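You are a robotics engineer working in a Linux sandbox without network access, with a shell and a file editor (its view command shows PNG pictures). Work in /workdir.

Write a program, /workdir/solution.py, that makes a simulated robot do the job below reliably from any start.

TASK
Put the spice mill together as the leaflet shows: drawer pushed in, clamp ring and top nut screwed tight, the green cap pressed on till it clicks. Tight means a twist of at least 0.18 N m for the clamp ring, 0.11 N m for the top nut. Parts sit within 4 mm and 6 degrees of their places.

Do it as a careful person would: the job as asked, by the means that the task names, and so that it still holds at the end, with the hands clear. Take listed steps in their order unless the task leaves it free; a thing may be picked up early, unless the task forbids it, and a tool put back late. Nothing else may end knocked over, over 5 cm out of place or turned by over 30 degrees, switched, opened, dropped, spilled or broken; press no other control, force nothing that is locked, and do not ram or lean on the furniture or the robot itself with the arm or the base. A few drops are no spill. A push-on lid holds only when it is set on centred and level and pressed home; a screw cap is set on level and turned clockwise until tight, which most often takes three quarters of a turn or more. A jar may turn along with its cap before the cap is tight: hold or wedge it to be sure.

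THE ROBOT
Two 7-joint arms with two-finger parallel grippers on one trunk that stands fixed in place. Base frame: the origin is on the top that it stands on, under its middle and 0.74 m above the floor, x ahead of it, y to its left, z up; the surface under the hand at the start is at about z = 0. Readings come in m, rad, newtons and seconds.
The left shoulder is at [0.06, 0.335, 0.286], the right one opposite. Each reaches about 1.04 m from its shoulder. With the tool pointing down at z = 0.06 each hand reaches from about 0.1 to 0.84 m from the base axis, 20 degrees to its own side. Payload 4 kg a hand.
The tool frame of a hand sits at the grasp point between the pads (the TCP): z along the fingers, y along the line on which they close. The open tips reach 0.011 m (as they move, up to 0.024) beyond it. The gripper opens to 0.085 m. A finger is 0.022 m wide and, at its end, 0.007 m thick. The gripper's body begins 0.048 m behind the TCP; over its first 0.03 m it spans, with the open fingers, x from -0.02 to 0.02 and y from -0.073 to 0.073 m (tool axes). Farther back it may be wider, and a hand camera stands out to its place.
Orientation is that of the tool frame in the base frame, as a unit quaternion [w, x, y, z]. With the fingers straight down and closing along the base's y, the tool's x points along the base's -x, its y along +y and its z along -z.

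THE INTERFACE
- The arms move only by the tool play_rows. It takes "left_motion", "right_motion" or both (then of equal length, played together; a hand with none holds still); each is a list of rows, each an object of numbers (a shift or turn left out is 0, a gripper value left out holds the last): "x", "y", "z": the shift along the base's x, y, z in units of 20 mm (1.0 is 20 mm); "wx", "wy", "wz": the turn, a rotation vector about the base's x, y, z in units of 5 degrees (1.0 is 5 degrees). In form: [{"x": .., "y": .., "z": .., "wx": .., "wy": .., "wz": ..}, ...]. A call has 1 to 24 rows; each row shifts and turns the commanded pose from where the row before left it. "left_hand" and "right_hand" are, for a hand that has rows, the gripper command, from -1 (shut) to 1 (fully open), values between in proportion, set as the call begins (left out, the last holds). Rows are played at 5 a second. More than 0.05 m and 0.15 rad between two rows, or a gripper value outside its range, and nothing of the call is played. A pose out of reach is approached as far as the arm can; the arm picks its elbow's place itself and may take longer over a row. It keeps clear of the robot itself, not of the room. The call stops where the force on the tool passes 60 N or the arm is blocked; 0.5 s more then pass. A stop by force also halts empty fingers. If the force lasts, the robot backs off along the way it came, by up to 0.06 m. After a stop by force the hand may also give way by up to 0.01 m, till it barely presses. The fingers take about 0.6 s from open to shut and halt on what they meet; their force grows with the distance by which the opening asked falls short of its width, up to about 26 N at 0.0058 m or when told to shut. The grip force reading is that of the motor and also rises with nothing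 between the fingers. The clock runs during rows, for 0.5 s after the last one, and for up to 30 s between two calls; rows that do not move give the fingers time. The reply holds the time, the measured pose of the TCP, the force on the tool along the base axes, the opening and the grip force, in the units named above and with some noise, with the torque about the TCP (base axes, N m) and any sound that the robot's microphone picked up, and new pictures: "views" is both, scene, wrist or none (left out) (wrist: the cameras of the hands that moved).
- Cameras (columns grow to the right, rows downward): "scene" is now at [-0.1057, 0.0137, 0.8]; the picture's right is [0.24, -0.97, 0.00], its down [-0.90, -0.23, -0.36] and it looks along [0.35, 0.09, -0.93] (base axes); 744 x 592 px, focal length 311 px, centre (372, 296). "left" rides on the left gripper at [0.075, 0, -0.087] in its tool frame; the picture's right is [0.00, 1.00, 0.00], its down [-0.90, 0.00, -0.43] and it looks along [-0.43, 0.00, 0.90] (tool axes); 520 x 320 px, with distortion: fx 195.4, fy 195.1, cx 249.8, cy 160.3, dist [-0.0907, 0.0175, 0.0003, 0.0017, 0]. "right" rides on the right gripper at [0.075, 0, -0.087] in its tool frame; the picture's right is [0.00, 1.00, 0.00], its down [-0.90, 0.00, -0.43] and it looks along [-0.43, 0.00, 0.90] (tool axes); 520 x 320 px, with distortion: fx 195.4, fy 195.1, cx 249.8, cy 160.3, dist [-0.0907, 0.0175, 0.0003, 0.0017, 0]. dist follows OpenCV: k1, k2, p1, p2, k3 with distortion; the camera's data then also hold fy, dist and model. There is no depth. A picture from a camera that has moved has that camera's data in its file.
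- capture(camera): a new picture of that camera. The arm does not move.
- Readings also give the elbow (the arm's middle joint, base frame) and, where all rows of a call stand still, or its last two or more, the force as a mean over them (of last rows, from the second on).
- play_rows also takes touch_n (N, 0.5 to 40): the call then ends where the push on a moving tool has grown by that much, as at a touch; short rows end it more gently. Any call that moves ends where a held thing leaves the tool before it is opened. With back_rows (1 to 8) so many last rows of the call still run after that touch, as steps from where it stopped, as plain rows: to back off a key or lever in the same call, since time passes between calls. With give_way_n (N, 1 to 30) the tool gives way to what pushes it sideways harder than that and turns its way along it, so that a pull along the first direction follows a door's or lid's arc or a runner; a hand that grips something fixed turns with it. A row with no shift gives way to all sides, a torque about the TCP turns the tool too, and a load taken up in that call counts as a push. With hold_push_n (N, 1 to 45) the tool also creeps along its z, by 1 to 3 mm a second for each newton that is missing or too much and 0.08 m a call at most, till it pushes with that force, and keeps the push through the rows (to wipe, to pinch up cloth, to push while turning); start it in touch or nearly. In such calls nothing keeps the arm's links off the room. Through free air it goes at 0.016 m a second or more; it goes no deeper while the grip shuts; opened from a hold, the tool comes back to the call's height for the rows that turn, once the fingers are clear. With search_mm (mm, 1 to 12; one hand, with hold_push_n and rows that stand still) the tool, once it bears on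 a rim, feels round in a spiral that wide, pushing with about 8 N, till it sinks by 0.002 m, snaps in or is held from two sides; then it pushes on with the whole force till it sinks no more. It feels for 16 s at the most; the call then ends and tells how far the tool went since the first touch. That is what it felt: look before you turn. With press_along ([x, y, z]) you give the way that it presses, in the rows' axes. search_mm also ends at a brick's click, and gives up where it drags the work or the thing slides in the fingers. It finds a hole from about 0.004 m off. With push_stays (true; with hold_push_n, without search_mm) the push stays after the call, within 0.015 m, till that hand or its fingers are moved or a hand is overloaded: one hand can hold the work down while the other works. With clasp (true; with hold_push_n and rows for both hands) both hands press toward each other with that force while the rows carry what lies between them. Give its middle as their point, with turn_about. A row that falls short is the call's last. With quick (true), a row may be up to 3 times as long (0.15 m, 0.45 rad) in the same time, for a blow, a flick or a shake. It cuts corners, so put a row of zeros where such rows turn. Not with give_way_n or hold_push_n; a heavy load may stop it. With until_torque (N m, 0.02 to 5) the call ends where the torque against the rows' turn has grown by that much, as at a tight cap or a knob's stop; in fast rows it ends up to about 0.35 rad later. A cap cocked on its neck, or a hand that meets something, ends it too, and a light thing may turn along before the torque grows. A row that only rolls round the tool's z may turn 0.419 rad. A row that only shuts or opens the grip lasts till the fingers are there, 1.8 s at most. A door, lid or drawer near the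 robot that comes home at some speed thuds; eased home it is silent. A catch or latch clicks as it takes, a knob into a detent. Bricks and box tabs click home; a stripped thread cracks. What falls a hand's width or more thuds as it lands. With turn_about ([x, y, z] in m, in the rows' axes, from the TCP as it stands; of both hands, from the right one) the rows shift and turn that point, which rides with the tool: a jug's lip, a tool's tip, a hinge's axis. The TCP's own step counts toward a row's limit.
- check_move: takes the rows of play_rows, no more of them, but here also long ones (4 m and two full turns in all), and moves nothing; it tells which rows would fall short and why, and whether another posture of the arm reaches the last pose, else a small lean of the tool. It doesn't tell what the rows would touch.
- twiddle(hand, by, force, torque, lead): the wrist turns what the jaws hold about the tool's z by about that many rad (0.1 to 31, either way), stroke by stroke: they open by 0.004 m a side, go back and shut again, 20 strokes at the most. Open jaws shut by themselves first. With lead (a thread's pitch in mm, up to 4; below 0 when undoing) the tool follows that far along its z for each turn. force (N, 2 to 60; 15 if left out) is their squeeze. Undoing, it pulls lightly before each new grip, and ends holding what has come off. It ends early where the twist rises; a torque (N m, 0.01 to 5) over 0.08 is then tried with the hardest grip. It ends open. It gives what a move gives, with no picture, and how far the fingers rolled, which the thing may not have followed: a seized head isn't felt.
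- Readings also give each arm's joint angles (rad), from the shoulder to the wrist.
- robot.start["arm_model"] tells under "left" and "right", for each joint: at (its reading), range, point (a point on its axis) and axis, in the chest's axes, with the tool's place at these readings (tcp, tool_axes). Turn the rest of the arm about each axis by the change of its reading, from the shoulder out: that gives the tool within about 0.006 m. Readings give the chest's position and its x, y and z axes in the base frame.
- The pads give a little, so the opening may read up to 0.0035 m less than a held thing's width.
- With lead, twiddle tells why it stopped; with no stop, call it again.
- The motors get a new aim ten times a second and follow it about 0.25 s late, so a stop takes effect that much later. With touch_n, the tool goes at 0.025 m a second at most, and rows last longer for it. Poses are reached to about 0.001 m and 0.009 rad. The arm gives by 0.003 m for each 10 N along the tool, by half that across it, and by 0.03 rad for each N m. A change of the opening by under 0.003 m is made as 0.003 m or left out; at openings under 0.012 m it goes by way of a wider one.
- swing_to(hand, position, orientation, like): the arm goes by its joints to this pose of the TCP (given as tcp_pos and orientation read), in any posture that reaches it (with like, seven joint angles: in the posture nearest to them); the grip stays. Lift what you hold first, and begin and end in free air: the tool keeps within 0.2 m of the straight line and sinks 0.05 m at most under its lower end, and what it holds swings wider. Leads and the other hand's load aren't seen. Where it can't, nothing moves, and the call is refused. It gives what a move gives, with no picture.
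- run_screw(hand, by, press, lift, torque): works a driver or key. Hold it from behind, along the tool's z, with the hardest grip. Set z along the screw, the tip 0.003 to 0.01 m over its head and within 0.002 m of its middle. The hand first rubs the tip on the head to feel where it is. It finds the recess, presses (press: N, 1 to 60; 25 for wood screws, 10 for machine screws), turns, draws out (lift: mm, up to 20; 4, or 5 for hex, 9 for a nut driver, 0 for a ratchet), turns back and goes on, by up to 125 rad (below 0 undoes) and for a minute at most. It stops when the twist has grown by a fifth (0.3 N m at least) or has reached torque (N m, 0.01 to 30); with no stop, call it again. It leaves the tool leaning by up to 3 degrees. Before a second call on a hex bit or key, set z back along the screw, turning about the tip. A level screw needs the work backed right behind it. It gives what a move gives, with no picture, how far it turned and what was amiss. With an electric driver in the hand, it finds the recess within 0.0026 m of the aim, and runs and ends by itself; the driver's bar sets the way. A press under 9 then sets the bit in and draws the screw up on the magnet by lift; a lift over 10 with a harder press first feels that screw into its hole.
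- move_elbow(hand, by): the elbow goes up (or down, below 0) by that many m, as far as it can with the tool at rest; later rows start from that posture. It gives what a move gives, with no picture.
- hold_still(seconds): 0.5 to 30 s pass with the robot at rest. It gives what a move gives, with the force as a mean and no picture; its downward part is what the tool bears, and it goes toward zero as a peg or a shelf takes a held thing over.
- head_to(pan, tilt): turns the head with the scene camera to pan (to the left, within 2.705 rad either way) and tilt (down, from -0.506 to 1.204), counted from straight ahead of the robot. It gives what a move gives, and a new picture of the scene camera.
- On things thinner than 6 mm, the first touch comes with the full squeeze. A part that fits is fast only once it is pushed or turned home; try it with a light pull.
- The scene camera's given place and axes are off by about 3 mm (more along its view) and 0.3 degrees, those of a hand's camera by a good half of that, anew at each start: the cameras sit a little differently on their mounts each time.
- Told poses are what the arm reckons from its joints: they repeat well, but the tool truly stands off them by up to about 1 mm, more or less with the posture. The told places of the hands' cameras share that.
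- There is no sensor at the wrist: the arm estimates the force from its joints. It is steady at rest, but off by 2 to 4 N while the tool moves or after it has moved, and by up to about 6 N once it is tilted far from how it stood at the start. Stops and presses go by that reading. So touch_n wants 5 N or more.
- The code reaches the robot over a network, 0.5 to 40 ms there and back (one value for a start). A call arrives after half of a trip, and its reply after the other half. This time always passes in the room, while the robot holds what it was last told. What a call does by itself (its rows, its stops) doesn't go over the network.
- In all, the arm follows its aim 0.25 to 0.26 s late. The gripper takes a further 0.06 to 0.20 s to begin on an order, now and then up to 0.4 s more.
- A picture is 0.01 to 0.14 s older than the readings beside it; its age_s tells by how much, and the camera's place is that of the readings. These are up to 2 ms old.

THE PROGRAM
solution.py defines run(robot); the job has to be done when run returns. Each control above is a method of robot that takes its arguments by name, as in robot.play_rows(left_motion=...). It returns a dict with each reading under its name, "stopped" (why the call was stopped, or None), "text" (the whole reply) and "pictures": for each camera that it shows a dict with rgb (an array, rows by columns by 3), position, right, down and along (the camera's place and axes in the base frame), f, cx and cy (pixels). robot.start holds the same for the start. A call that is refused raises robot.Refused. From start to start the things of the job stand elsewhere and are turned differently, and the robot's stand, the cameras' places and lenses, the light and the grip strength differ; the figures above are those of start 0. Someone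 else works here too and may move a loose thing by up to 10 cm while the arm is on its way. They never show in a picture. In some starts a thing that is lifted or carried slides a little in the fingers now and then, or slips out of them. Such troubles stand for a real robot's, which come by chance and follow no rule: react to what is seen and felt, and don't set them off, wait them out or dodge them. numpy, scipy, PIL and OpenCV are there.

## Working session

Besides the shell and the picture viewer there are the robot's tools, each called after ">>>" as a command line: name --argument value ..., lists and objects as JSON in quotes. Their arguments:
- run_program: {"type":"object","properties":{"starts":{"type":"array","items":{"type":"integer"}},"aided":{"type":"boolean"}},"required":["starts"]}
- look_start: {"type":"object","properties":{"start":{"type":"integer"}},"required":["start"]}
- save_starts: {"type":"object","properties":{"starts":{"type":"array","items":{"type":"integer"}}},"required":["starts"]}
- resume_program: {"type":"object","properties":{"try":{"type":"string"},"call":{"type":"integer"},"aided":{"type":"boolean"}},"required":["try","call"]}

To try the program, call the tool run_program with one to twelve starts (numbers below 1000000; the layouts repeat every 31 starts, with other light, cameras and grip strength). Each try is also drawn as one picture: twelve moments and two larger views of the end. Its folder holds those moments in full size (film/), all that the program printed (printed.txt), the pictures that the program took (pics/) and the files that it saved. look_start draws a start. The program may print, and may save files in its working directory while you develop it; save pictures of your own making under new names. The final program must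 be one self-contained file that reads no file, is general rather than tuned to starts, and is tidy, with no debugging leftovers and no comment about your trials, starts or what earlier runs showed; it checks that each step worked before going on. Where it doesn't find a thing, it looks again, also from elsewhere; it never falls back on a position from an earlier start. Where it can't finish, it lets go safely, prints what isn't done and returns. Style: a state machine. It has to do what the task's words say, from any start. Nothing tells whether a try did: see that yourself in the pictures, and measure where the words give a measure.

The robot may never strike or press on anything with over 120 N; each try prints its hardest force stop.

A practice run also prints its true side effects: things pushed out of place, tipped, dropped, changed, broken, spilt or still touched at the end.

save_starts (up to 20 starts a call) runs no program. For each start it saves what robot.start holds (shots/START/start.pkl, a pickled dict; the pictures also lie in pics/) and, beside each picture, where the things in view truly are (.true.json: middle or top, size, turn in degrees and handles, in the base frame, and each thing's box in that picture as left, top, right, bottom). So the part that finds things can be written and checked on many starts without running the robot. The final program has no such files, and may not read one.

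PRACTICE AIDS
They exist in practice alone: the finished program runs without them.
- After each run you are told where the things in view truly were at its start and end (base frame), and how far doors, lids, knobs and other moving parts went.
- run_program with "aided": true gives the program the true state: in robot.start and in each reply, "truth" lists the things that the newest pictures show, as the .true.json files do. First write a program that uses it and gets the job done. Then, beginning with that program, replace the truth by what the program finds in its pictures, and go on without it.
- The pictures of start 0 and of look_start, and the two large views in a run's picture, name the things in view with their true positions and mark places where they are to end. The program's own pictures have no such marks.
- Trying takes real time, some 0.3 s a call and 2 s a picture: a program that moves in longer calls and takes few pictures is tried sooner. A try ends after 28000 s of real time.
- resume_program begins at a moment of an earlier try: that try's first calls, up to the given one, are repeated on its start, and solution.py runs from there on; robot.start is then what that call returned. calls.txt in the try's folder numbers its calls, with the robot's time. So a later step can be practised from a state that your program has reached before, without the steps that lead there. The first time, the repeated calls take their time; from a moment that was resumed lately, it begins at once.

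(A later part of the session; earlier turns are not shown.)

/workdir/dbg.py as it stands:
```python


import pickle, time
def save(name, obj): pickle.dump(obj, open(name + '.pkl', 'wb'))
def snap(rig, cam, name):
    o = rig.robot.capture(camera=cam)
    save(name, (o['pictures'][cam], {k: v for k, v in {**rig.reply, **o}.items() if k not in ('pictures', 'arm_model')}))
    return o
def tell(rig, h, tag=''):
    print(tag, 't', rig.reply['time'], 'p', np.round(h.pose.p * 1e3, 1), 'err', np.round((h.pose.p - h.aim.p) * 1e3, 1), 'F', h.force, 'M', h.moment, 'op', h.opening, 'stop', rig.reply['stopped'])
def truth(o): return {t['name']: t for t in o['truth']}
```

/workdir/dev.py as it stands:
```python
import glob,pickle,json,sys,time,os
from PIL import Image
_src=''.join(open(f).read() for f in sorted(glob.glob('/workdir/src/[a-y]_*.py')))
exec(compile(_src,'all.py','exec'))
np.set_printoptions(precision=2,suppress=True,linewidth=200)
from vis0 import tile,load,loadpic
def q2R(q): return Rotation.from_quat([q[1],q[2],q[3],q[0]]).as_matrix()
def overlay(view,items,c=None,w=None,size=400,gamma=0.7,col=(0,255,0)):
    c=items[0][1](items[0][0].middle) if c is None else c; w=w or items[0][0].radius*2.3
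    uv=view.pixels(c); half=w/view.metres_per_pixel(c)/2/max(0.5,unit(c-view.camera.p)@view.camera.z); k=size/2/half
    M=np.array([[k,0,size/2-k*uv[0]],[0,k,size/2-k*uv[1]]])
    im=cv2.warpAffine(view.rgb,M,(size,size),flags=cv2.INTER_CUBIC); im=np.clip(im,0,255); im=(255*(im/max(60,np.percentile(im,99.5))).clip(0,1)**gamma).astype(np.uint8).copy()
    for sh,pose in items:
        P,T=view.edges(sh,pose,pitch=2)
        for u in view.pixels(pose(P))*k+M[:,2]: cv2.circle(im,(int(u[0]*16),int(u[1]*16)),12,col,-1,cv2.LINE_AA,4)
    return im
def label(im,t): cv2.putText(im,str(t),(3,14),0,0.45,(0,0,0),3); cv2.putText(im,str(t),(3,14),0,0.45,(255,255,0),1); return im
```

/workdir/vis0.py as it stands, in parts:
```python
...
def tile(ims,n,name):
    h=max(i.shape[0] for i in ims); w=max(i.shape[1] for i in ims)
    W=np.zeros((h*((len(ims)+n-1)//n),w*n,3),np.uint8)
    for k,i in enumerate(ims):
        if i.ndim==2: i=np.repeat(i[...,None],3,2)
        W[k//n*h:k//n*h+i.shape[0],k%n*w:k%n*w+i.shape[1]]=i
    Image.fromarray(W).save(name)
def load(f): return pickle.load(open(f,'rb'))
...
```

>>> run_program --starts '[0,1,2,5,7,13]' --aided true

```text
start 0: the program ran to its end; ended at 17 s after 15 calls; force stops 0; side effects: none; picture: runs/008_start0/film.png
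truly, at the start (base frame, m): spice mill box middle [0.162, 0.051, 0.049], turned -30.0 degrees; mill drawer middle [0.386, 0.408, 0.032], turned 101.0 degrees; burr ring middle [0.27, 0.29, 0.023], turned -90.0 degrees; mill spindle middle [0.39, 0.22, 0.078], turned -90.0 degrees; mill hopper middle [0.495, -0.066, 0.031], turned -64.0 degrees; hopper lid middle [0.365, -0.298, 0.024], turned -90.0 degrees; thrust washer middle [0.373, 0.276, 0.016], turned -100.0 degrees; mill crank middle [0.167, -0.216, 0.023], turned -114.0 degrees; lock collar middle [0.322, 0.277, 0.016], turned -84.0 degrees; crank knob middle [0.277, -0.343, 0.025], turned 23.0 degrees; clamp ring middle [0.341, 0.036, 0.02], turned -147.0 degrees; top nut middle [0.293, -0.131, 0.021], turned -63.0 degrees; knob cap middle [0.167, -0.113, 0.007], turned 119.0 degrees; spice mill leaflet middle [0.58, 0.26, 0.133], turned -90.0 degrees; white work board middle [0.34, 0.07, 0.012], turned -90.0 degrees
truly, at the end (base frame, m): spice mill box middle [0.162, 0.051, 0.049], turned -30.0 degrees; mill drawer middle [0.386, 0.408, 0.032], turned 101.0 degrees; burr ring middle [0.27, 0.29, 0.023], turned -90.0 degrees; mill spindle middle [0.39, 0.22, 0.078], turned -90.0 degrees; mill hopper middle [0.495, -0.066, 0.031], turned -64.0 degrees; hopper lid middle [0.365, -0.298, 0.024], turned -90.0 degrees; thrust washer middle [0.373, 0.276, 0.016], turned -100.0 degrees; mill crank middle [0.167, -0.216, 0.023], turned -114.0 degrees; lock collar middle [0.322, 0.277, 0.016], turned -84.0 degrees; crank knob middle [0.277, -0.343, 0.025], turned 23.0 degrees; clamp ring middle [0.341, 0.036, 0.02], turned -147.0 degrees; top nut middle [0.293, -0.131, 0.021], turned -63.0 degrees;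 knob cap middle [0.167, -0.113, 0.007], turned 119.0 degrees; yellow t-shirt middle [0.311, -0.497, 0.032], its own corners (two of the hem, then the upper outer ends) [[0.315, -0.576, 0.001], [0.307, -0.504, 0.001], [0.409, -0.448, 0.001], [0.234, -0.552, 0.001]], the middle of its top edge [0.333, -0.413, 0.005], 20% lying open; white work board middle [0.34, 0.07, 0.012], turned -90.0 degrees; spice mill leaflet middle [0.58, 0.26, 0.133], turned -90.0 degrees
[-0.873  0.138  0.417  1.644 -0.056  1.374  1.299] 70.1135796801088 [0.0939 0.38   0.7021]
[-0.648  0.141  0.675  1.66  -0.093  1.368  1.337] -70.1349932890113 [ 0.1061 -0.374   0.7021]
[-0.68  0.24  0.05  2.   -0.01  0.9   2.31] 131 0.73 None
[ 0.56  0.36 -0.38  1.85  0.16  0.95  0.56] -41 0.0 None
[ 0.17  0.18 -0.43  2.11  0.1   0.88  0.91] 58 0.0 None
[-0.33  0.09  0.02  2.2  -0.01  0.86  1.93] -109 0.2 None
27.49484157562256 17.1

start 1: the program ran to its end; ended at 16 s after 15 calls; force stops 0; side effects: none; picture: runs/008_start1/film.png
truly, at the start (base frame, m): spice mill box middle [0.251, -0.196, 0.053], turned 30.0 degrees; mill drawer middle [0.348, 0.22, 0.032], turned -49.0 degrees; burr ring middle [0.226, 0.093, 0.023], turned -70.0 degrees; mill spindle middle [0.39, 0.02, 0.078], turned -90.0 degrees; mill hopper middle [0.421, -0.279, 0.035], turned 123.0 degrees; hopper lid middle [0.386, -0.443, 0.024], turned 109.0 degrees; thrust washer middle [0.444, -0.097, 0.016], turned -12.0 degrees; mill crank middle [0.166, -0.347, 0.03], turned 0.0 degrees; lock collar middle [0.319, 0.096, 0.016], turned 51.0 degrees; crank knob middle [0.225, -0.54, 0.025], turned -134.0 degrees; clamp ring middle [0.166, -0.007, 0.008], turned 150.0 degrees; knob cap middle [0.319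, -0.355, 0.019], turned -114.0 degrees; spice mill leaflet middle [0.58, 0.06, 0.133], turned -90.0 degrees; white work board middle [0.34, -0.13, 0.012], turned -90.0 degrees; yellow t-shirt middle [0.311, -0.697, 0.032], its own corners (two of the hem, then the upper outer ends) [[0.315, -0.776, 0.001], [0.307, -0.704, 0.001], [0.409, -0.648, 0.001], [0.234, -0.752, 0.001]], the middle of its top edge [0.333, -0.613, 0.005], 20% lying open
truly, at the end (base frame, m): spice mill box middle [0.251, -0.196, 0.053], turned 30.0 degrees; mill drawer middle [0.348, 0.22, 0.032], turned -49.0 degrees; burr ring middle [0.226, 0.093, 0.023], turned -70.0 degrees; mill spindle middle [0.39, 0.02, 0.078], turned -90.0 degrees; mill hopper middle [0.421, -0.279, 0.035], turned 123.0 degrees; hopper lid middle [0.386, -0.443, 0.024], turned 109.0 degrees; thrust washer middle [0.444, -0.097, 0.016], turned -12.0 degrees; mill crank middle [0.166, -0.347, 0.03], turned 0.0 degrees; lock collar middle [0.319, 0.096, 0.016], turned 51.0 degrees; crank knob middle [0.225, -0.54, 0.025], turned -134.0 degrees; clamp ring middle [0.166, -0.007, 0.008], turned 150.0 degrees; knob cap middle [0.319, -0.355, 0.019], turned -114.0 degrees; yellow t-shirt middle [0.311, -0.697, 0.032], its own corners (two of the hem, then the upper outer ends) [[0.315, -0.776, 0.001], [0.307, -0.704, 0.001], [0.409, -0.648, 0.001], [0.234, -0.752, 0.001]], the middle of its top edge [0.333, -0.613, 0.005], 20% lying open; white work board middle [0.34, -0.13, 0.012], turned -90.0 degrees; spice mill leaflet middle [0.58, 0.06, 0.133], turned -90.0 degrees
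[-0.452  0.169  0.916  1.662 -0.136  1.377  1.384] 69.59863881614301 [0.1251 0.3699 0.7   ]
[-0.497  0.166  0.869  1.655 -0.127  1.384  1.384] -70.02203104742159 [ 0.122  -0.372   0.7002]
[ 0.17  0.05  0.3   2.24 -0.02  0.85  1.72] 95 0.0 None
[0.36 0.09 0.01 2.19 0.   0.86 1.22] -69 0.0 None
[ 0.9   0.44 -0.05  1.7   0.03  1.01  0.61] 35 0.0 None
[-0.46  0.35  0.51  1.88 -0.21  0.97  2.64] -138 0.91 None
27.478976488113403 15.6

start 2: the program ran to its end; ended at 16 s after 15 calls; force stops 0; side effects: none; picture: runs/008_start2/film.png
truly, at the start (base frame, m): spice mill box middle [0.278, 0.064, 0.053], turned 92.0 degrees; mill drawer middle [0.314, 0.461, 0.032], turned -17.0 degrees; burr ring middle [0.22, 0.34, 0.023], turned -90.0 degrees; mill spindle middle [0.34, 0.27, 0.078], turned -90.0 degrees; mill hopper middle [0.45, -0.11, 0.03], turned 51.0 degrees; hopper lid middle [0.315, -0.248, 0.024], turned -90.0 degrees; thrust washer middle [0.388, 0.129, 0.016], turned -49.0 degrees; mill crank middle [0.215, -0.122, 0.035], turned 28.0 degrees; lock collar middle [0.292, 0.355, 0.016], turned 44.0 degrees; crank knob middle [0.207, -0.331, 0.013], turned -5.0 degrees; clamp ring middle [0.16, 0.086, 0.02], turned -159.0 degrees; top nut middle [0.139, -0.272, 0.014], turned 89.0 degrees; knob cap middle [0.1, -0.105, 0.007], turned 36.0 degrees; spice mill leaflet middle [0.53, 0.31, 0.133], turned -90.0 degrees; white work board middle [0.29, 0.12, 0.012], turned -90.0 degrees; yellow t-shirt middle [0.26, -0.447, 0.032], its own corners (two of the hem, then the upper outer ends) [[0.265, -0.526, 0.001], [0.256, -0.454, 0.001], [0.359, -0.398, 0.001], [0.184, -0.502, 0.001]], the middle of its top edge [0.283, -0.363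, 0.005], 20% lying open
truly, at the end (base frame, m): spice mill box middle [0.278, 0.064, 0.053], turned 92.0 degrees; mill drawer middle [0.314, 0.461, 0.032], turned -17.0 degrees; burr ring middle [0.22, 0.34, 0.023], turned -90.0 degrees; mill spindle middle [0.34, 0.27, 0.078], turned -90.0 degrees; mill hopper middle [0.45, -0.11, 0.03], turned 51.0 degrees; hopper lid middle [0.315, -0.248, 0.024], turned -90.0 degrees; thrust washer middle [0.388, 0.129, 0.016], turned -49.0 degrees; mill crank middle [0.215, -0.122, 0.035], turned 28.0 degrees; lock collar middle [0.292, 0.355, 0.016], turned 44.0 degrees; crank knob middle [0.207, -0.331, 0.013], turned -5.0 degrees; clamp ring middle [0.16, 0.086, 0.02], turned -159.0 degrees; top nut middle [0.139, -0.272, 0.014], turned 89.0 degrees; knob cap middle [0.1, -0.105, 0.007], turned 36.0 degrees; yellow t-shirt middle [0.26, -0.447, 0.032], its own corners (two of the hem, then the upper outer ends) [[0.265, -0.526, 0.001], [0.256, -0.454, 0.001], [0.359, -0.398, 0.001], [0.184, -0.502, 0.001]], the middle of its top edge [0.283, -0.363, 0.005], 20% lying open; white work board middle [0.29, 0.12, 0.012], turned -90.0 degrees; spice mill leaflet middle [0.53, 0.31, 0.133], turned -90.0 degrees
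[-1.78   0.18  -0.651  1.625  0.112  1.372  1.115] 70.02055331324739 [0.0389 0.398  0.7009]
[-1.588  0.162 -0.415  1.621  0.063  1.375  1.164] -69.88429799656066 [ 0.053  -0.3949  0.7018]
[-1.5   0.49 -0.94  1.87  0.46  1.02  1.93] 137 0.87 None
[ 0.31  0.6  -0.95  1.71  0.54  1.12  0.14] -37 0.0 None
[-0.56  0.25 -1.1   2.16  0.29  0.89  0.85] 67 0.0 None
[-1.31  0.36 -1.43  2.19  0.45  0.95  1.19] -98 0.0 None
27.731645345687866 16.0

start 5: the program ran to its end; ended at 81 s after 49 calls; force stops 0; side effects: none; picture: runs/008_start5/film.png
truly, at the start (base frame, m): spice mill box middle [0.328, 0.116, 0.053], turned -99.0 degrees; mill drawer middle [0.315, 0.52, 0.032], turned -73.0 degrees; burr ring middle [0.234, 0.381, 0.023], turned -67.0 degrees; mill spindle middle [0.39, 0.32, 0.078], turned -90.0 degrees; mill hopper middle [0.5, -0.017, 0.03], turned 114.0 degrees; hopper lid middle [0.365, -0.198, 0.024], turned -90.0 degrees; thrust washer middle [0.381, 0.393, 0.016], turned 149.0 degrees; mill crank middle [0.242, -0.133, 0.035], turned 94.0 degrees; lock collar middle [0.34, 0.39, 0.016], turned -90.0 degrees; crank knob middle [0.218, -0.286, 0.013], turned 3.0 degrees; clamp ring middle [0.308, 0.328, 0.02], turned 88.0 degrees; top nut middle [0.188, -0.069, 0.015], turned -85.0 degrees; knob cap middle [0.181, -0.171, 0.007], turned 110.0 degrees; spice mill leaflet middle [0.58, 0.36, 0.133], turned -90.0 degrees; white work board middle [0.34, 0.17, 0.012], turned -90.0 degrees; yellow t-shirt middle [0.31, -0.397, 0.032], its own corners (two of the hem, then the upper outer ends) [[0.315, -0.476, 0.001], [0.306, -0.404, 0.001], [0.409, -0.348, 0.001], [0.234, -0.452, 0.001]], the middle of its top edge [0.333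, -0.313, 0.005], 20% lying open
truly, at the end (base frame, m): spice mill box middle [0.328, 0.116, 0.053], turned -99.0 degrees; mill drawer middle [0.315, 0.52, 0.032], turned -73.0 degrees; burr ring middle [0.234, 0.381, 0.023], turned -67.0 degrees; mill spindle middle [0.39, 0.32, 0.078], turned -90.0 degrees; mill hopper middle [0.5, -0.017, 0.03], turned 114.0 degrees; hopper lid middle [0.365, -0.198, 0.024], turned -90.0 degrees; thrust washer middle [0.381, 0.393, 0.016], turned 149.0 degrees; mill crank middle [0.242, -0.133, 0.035], turned 94.0 degrees; lock collar middle [0.34, 0.39, 0.016], turned -90.0 degrees; crank knob middle [0.218, -0.286, 0.013], turned 3.0 degrees; clamp ring middle [0.308, 0.328, 0.02], turned 88.0 degrees; top nut middle [0.188, -0.069, 0.015], turned -85.0 degrees; knob cap middle [0.181, -0.171, 0.007], turned 110.0 degrees; checked towel middle [0.325, 0.72, 0.024], its own corners [[0.222, 0.807, 0.005], [0.299, 0.727, 0.001], [0.443, 0.728, 0.001], [0.359, 0.612, 0.002]], 16% lying open; yellow t-shirt middle [0.31, -0.397, 0.032], its own corners (two of the hem, then the upper outer ends) [[0.315, -0.476, 0.001], [0.306, -0.404, 0.001], [0.409, -0.348, 0.001], [0.234, -0.452, 0.001]], the middle of its top edge [0.333, -0.313, 0.005], 20% lying open
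0.053], 'size': [0.128, 0.128, 0.082], 'yaw': -99.0, 'tilt': 0, 'foot_top_z': [0.012, 0.094]}, {'name': 'mill drawer', 'centre': [0.315, 0.52, 0.032], 'size': [0.098, 0.121, 0.04], 'yaw': -73.0, 'tilt': 0, 'foot_top_z': [0.012, 0.052]}, {'name': 'burr ring', 'centre': [0.234, 0.381, 0.023], 'size': [0.036, 0.036, 0.022], 'yaw': -67.0, 'tilt': 0, 'foot_top_z': [0.012, 0.034]}, {'name': 'mill spindle', 'centre': [0.39, 0.32, 0.078], 'size': [0.023, 0.023, 0.131], 'yaw': -90.0, 'tilt': 0, 'foot_top_z': [0.012, 0.143]}, {'name': 'mill hopper', 'centre': [0.5, -0.017, 0.03], 'size': [0.094, 0.093, 0.046], 'yaw': 114.0, 'tilt': 16, 'foot_top_z': [-0.008, 0.069]}, {'name': 'hopper lid', 'centre': [0.365, -0.198, 0.024], 'size': [0.096, 0.096, 0.024], 'yaw': -90.0, 'tilt': 0, 'foot_top_z': [0.012, 0.036]}, {'name': 'thrust washer', 'centre': [0.381, 0.393, 0.016], 'size': [0.024, 0.024, 0.008], 'yaw': 149.0, 'tilt': 0, 'foot_top_z': [0.012, 0.02]}, {'name': 'mill crank', 'centre': [0.242, -0.133, 0.035], 'size': [0.083, 0.023, 0.046], 'yaw': 94.0, 'tilt': 0, 'foot_top_z': [0.012, 0.058]}, {'name': 'lock collar', 'centre': [0.34, 0.39, 0.016], 'size': [0.02, 0.02, 0.008], 'yaw': -90.0, 'tilt': 0, 'foot_top_z': [0.012, 0.02]}, {'name': 'crank knob', 'centre': [0.218, -0.286, 0.013], 'size': [0.026, 0.026, 0.026], 'yaw': 3.0, 'tilt': 90, 'foot_top_z': [-0.006, 0.031]}, {'name': 'clamp ring', 'centre': [0.308, 0.328, 0.02], 'size': [0.054, 0.054, 0.016], 'yaw': 88.0, 'tilt': 0, 'foot_top_z': [0.012, 0.028]}, {'name': 'top nut', 'centre': [0.188, -0.069, 0.015], 'size': [0.028, 0.028, 0.017], 'yaw': -85.0, 'tilt': 33, 'foot_top_z': [-0.001, 0.03]}, {'name': 'knob cap', 'centre': [0.181, -0.171, 0.007], 'size': [0.016, 0.016, 0.013], 'yaw': 110.0, 'tilt': 0, 'foot_top_z': [0.0, 0.013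]}, {'name': 'checked towel', 'centre': [0.325, 0.72, 0.024], 'corners': [[0.359, 0.612, 0.002], [0.455, 0.697, 0.003], [0.222, 0.807, 0.005], [0.208, 0.697, 0.01]], 'top_z': 0.084, 'own_corners': [[0.222, 0.807, 0.005], [0.299, 0.727, 0.001], [0.443, 0.728, 0.001], [0.359, 0.612, 0.002]], 'lies_open': 0.16}, {'name': 'yellow t-shirt', 'centre': [0.31, -0.397, 0.032], 'corners': [[0.259, -0.498, 0.004], [0.428, -0.35, 0.008], [0.355, -0.298, 0.002], [0.211, -0.468, 0.004]], 'top_z': 0.111, 'own_corners': [[0.315, -0.476, 0.001], [0.306, -0.404, 0.001], [0.409, -0.348, 0.001], [0.234, -0.452, 0.001]], 'lies_open': 0.2, 'neck': [0.333, -0.313, 0.005]}], 'pictures': {}}
119.79532599449158 81.1

start 7: the program ran to its end; ended at 79 s after 49 calls; force stops 0; side effects: none; picture: runs/008_start7/film.png
truly, at the start (base frame, m): spice mill box middle [0.308, 0.111, 0.053], turned -144.0 degrees; mill drawer middle [0.246, 0.526, 0.032], turned -59.0 degrees; burr ring middle [0.27, 0.39, 0.023], turned -90.0 degrees; mill spindle middle [0.39, 0.32, 0.078], turned -90.0 degrees; mill hopper middle [0.467, -0.034, 0.035], turned -176.0 degrees; hopper lid middle [0.365, -0.198, 0.024], turned -90.0 degrees; thrust washer middle [0.455, 0.321, 0.016], turned 176.0 degrees; mill crank middle [0.168, -0.042, 0.03], turned -177.0 degrees; lock collar middle [0.181, 0.41, 0.004], turned -135.0 degrees; crank knob middle [0.17, -0.122, 0.013], turned -114.0 degrees; clamp ring middle [0.206, 0.293, 0.02], turned -60.0 degrees; top nut middle [0.258, -0.213, 0.021], turned -110.0 degrees; knob cap middle [0.222, -0.158, 0.019], turned 131.0 degrees; spice mill leaflet middle [0.58, 0.36, 0.133], turned -90.0 degrees; white work board middle [0.34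, 0.17, 0.012], turned -90.0 degrees
truly, at the end (base frame, m): spice mill box middle [0.308, 0.111, 0.053], turned -144.0 degrees; mill drawer middle [0.246, 0.526, 0.032], turned -59.0 degrees; burr ring middle [0.27, 0.39, 0.023], turned -90.0 degrees; mill spindle middle [0.39, 0.32, 0.078], turned -90.0 degrees; mill hopper middle [0.467, -0.034, 0.035], turned -176.0 degrees; hopper lid middle [0.365, -0.198, 0.024], turned -90.0 degrees; thrust washer middle [0.455, 0.321, 0.016], turned 176.0 degrees; mill crank middle [0.168, -0.042, 0.03], turned -177.0 degrees; crank knob middle [0.17, -0.122, 0.013], turned -114.0 degrees; clamp ring middle [0.206, 0.293, 0.02], turned -60.0 degrees; top nut middle [0.258, -0.213, 0.021], turned -110.0 degrees; knob cap middle [0.222, -0.158, 0.019], turned 131.0 degrees; checked towel middle [0.325, 0.72, 0.024], its own corners [[0.222, 0.807, 0.005], [0.299, 0.727, 0.001], [0.443, 0.728, 0.001], [0.359, 0.612, 0.002]], 16% lying open; yellow t-shirt middle [0.31, -0.397, 0.032], its own corners (two of the hem, then the upper outer ends) [[0.315, -0.476, 0.001], [0.306, -0.404, 0.001], [0.409, -0.348, 0.001], [0.234, -0.452, 0.001]], the middle of its top edge [0.333, -0.313, 0.005], 20% lying open
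53], 'size': [0.128, 0.128, 0.082], 'yaw': -144.0, 'tilt': 0, 'foot_top_z': [0.012, 0.094]}, {'name': 'mill drawer', 'centre': [0.246, 0.526, 0.032], 'size': [0.098, 0.121, 0.04], 'yaw': -59.0, 'tilt': 0, 'foot_top_z': [0.012, 0.052]}, {'name': 'burr ring', 'centre': [0.27, 0.39, 0.023], 'size': [0.036, 0.036, 0.022], 'yaw': -90.0, 'tilt': 0, 'foot_top_z': [0.012, 0.034]}, {'name': 'mill spindle', 'centre': [0.39, 0.32, 0.078], 'size': [0.023, 0.023, 0.131], 'yaw': -90.0, 'tilt': 0, 'foot_top_z': [0.012, 0.143]}, {'name': 'mill hopper', 'centre': [0.467, -0.034, 0.035], 'size': [0.094, 0.093, 0.046], 'yaw': -176.0, 'tilt': 0, 'foot_top_z': [0.012, 0.058]}, {'name': 'hopper lid', 'centre': [0.365, -0.198, 0.024], 'size': [0.096, 0.096, 0.024], 'yaw': -90.0, 'tilt': 0, 'foot_top_z': [0.012, 0.036]}, {'name': 'thrust washer', 'centre': [0.455, 0.321, 0.016], 'size': [0.024, 0.024, 0.008], 'yaw': 176.0, 'tilt': 0, 'foot_top_z': [0.012, 0.02]}, {'name': 'mill crank', 'centre': [0.168, -0.042, 0.03], 'size': [0.083, 0.023, 0.046], 'yaw': -177.0, 'tilt': 10, 'foot_top_z': [0.0, 0.06]}, {'name': 'lock collar', 'centre': [0.181, 0.41, 0.004], 'size': [0.02, 0.02, 0.008], 'yaw': -135.0, 'tilt': 0, 'foot_top_z': [0.0, 0.008]}, {'name': 'crank knob', 'centre': [0.17, -0.122, 0.013], 'size': [0.026, 0.026, 0.026], 'yaw': -114.0, 'tilt': 0, 'foot_top_z': [0.0, 0.026]}, {'name': 'clamp ring', 'centre': [0.206, 0.293, 0.02], 'size': [0.054, 0.054, 0.016], 'yaw': -60.0, 'tilt': 0, 'foot_top_z': [0.012, 0.028]}, {'name': 'top nut', 'centre': [0.258, -0.213, 0.021], 'size': [0.028, 0.028, 0.017], 'yaw': -110.0, 'tilt': 0, 'foot_top_z': [0.012, 0.029]}, {'name': 'knob cap', 'centre': [0.222, -0.158, 0.019], 'size': [0.016, 0.016, 0.013], 'yaw': 131.0, 'tilt': 0, 'foot_top_z': [0.012, 0.025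]}, {'name': 'checked towel', 'centre': [0.325, 0.72, 0.024], 'corners': [[0.359, 0.612, 0.002], [0.455, 0.697, 0.003], [0.222, 0.807, 0.005], [0.208, 0.697, 0.01]], 'top_z': 0.084, 'own_corners': [[0.222, 0.807, 0.005], [0.299, 0.727, 0.001], [0.443, 0.728, 0.001], [0.359, 0.612, 0.002]], 'lies_open': 0.16}, {'name': 'yellow t-shirt', 'centre': [0.31, -0.397, 0.032], 'corners': [[0.259, -0.498, 0.004], [0.428, -0.35, 0.008], [0.355, -0.298, 0.002], [0.211, -0.468, 0.004]], 'top_z': 0.111, 'own_corners': [[0.315, -0.476, 0.001], [0.306, -0.404, 0.001], [0.409, -0.348, 0.001], [0.234, -0.452, 0.001]], 'lies_open': 0.2, 'neck': [0.333, -0.313, 0.005]}], 'pictures': {}}
120.66840171813965 79.3

start 13: the program ran to its end; ended at 18 s after 15 calls; force stops 0; side effects: none; picture: runs/008_start13/film.png
truly, at the start (base frame, m): spice mill box middle [0.191, 0.119, 0.052], turned 66.0 degrees; mill drawer middle [0.341, 0.484, 0.032], turned -114.0 degrees; burr ring middle [0.189, 0.405, 0.018], turned 65.0 degrees; mill spindle middle [0.39, 0.32, 0.078], turned -90.0 degrees; mill hopper middle [0.505, -0.055, 0.03], turned 174.0 degrees; hopper lid middle [0.351, 0.051, 0.024], turned -6.0 degrees; thrust washer middle [0.383, 0.389, 0.016], turned 79.0 degrees; mill crank middle [0.201, -0.12, 0.035], turned -2.0 degrees; lock collar middle [0.321, 0.375, 0.016], turned -179.0 degrees; crank knob middle [0.288, -0.133, 0.025], turned 177.0 degrees; clamp ring middle [0.321, 0.311, 0.02], turned 127.0 degrees; top nut middle [0.294, -0.228, 0.021], turned -3.0 degrees; knob cap middle [0.163, -0.216, 0.008], turned 80.0 degrees; spice mill leaflet middle [0.58, 0.36, 0.133], turned -90.0 degrees; white work board middle [0.34, 0.17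, 0.012], turned -90.0 degrees; yellow t-shirt middle [0.31, -0.397, 0.032], its own corners (two of the hem, then the upper outer ends) [[0.315, -0.476, 0.001], [0.306, -0.404, 0.001], [0.409, -0.348, 0.001], [0.234, -0.452, 0.001]], the middle of its top edge [0.333, -0.313, 0.005], 20% lying open
truly, at the end (base frame, m): spice mill box middle [0.191, 0.119, 0.052], turned 66.0 degrees; mill drawer middle [0.341, 0.484, 0.032], turned -114.0 degrees; burr ring middle [0.189, 0.405, 0.018], turned 65.0 degrees; mill spindle middle [0.39, 0.32, 0.078], turned -90.0 degrees; mill hopper middle [0.505, -0.055, 0.03], turned 174.0 degrees; hopper lid middle [0.351, 0.051, 0.024], turned -6.0 degrees; thrust washer middle [0.383, 0.389, 0.016], turned 79.0 degrees; mill crank middle [0.201, -0.12, 0.035], turned -2.0 degrees; lock collar middle [0.321, 0.375, 0.016], turned -179.0 degrees; crank knob middle [0.288, -0.133, 0.025], turned 177.0 degrees; clamp ring middle [0.321, 0.311, 0.02], turned 127.0 degrees; top nut middle [0.294, -0.228, 0.021], turned -3.0 degrees; knob cap middle [0.163, -0.216, 0.008], turned 80.0 degrees; yellow t-shirt middle [0.31, -0.397, 0.032], its own corners (two of the hem, then the upper outer ends) [[0.315, -0.476, 0.001], [0.306, -0.404, 0.001], [0.409, -0.348, 0.001], [0.234, -0.452, 0.001]], the middle of its top edge [0.333, -0.313, 0.005], 20% lying open; white work board middle [0.34, 0.17, 0.012], turned -90.0 degrees; spice mill leaflet middle [0.58, 0.36, 0.133], turned -90.0 degrees
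[-0.407  0.185  0.988  1.658 -0.155  1.384  1.414] 69.93987783738066 [0.133  0.3699 0.698 ]
[-0.419  0.175  0.965  1.658 -0.147  1.386  1.407] -70.1904843075237 [ 0.1279 -0.369   0.6989]
[-0.53  0.42  0.53  1.79 -0.24  1.    2.72] 142 0.99 None
[ 0.88  0.5  -0.16  1.58  0.09  1.06  0.51] -33 0.0 None
[ 0.31  0.07  0.11  2.23 -0.    0.85  1.37] 77 0.0 None
[ 0.1   0.04  0.08  2.23 -0.01  0.86  1.55] -87 0.0 None
29.65467405319214 17.6
```

```bash
cd /workdir
grep -h -o "'text': '[^']*'" runs/008_start5/printed.txt | cut -c1-400; python3 -c "
from vis0 import *
d='runs/008_start13'
ims=[load(f'{d}/sv{k}{h}.pkl')[0]['rgb'] for h in ['left','right'] for k in range(4)]
ims.append(load(d+'/scene.pkl')[0]['rgb'][90:410,120:640])
ims+=[load(f'runs/008_start5/cal{k}left.pkl')[0]['rgb'] for k in (0,2,5)]
tile(ims,3,'pics/c.png')"
```

```text
'text': 'left hand would fall short: row 1 (row 1: joint 4 at its end (1 is at the shoulder); short by 0.087 m and 0.0 rad; no clear posture reaches the last pose from here; it does with the tool turned by [-0.192, -0.192, 0.0] rad about the base axes)'
```

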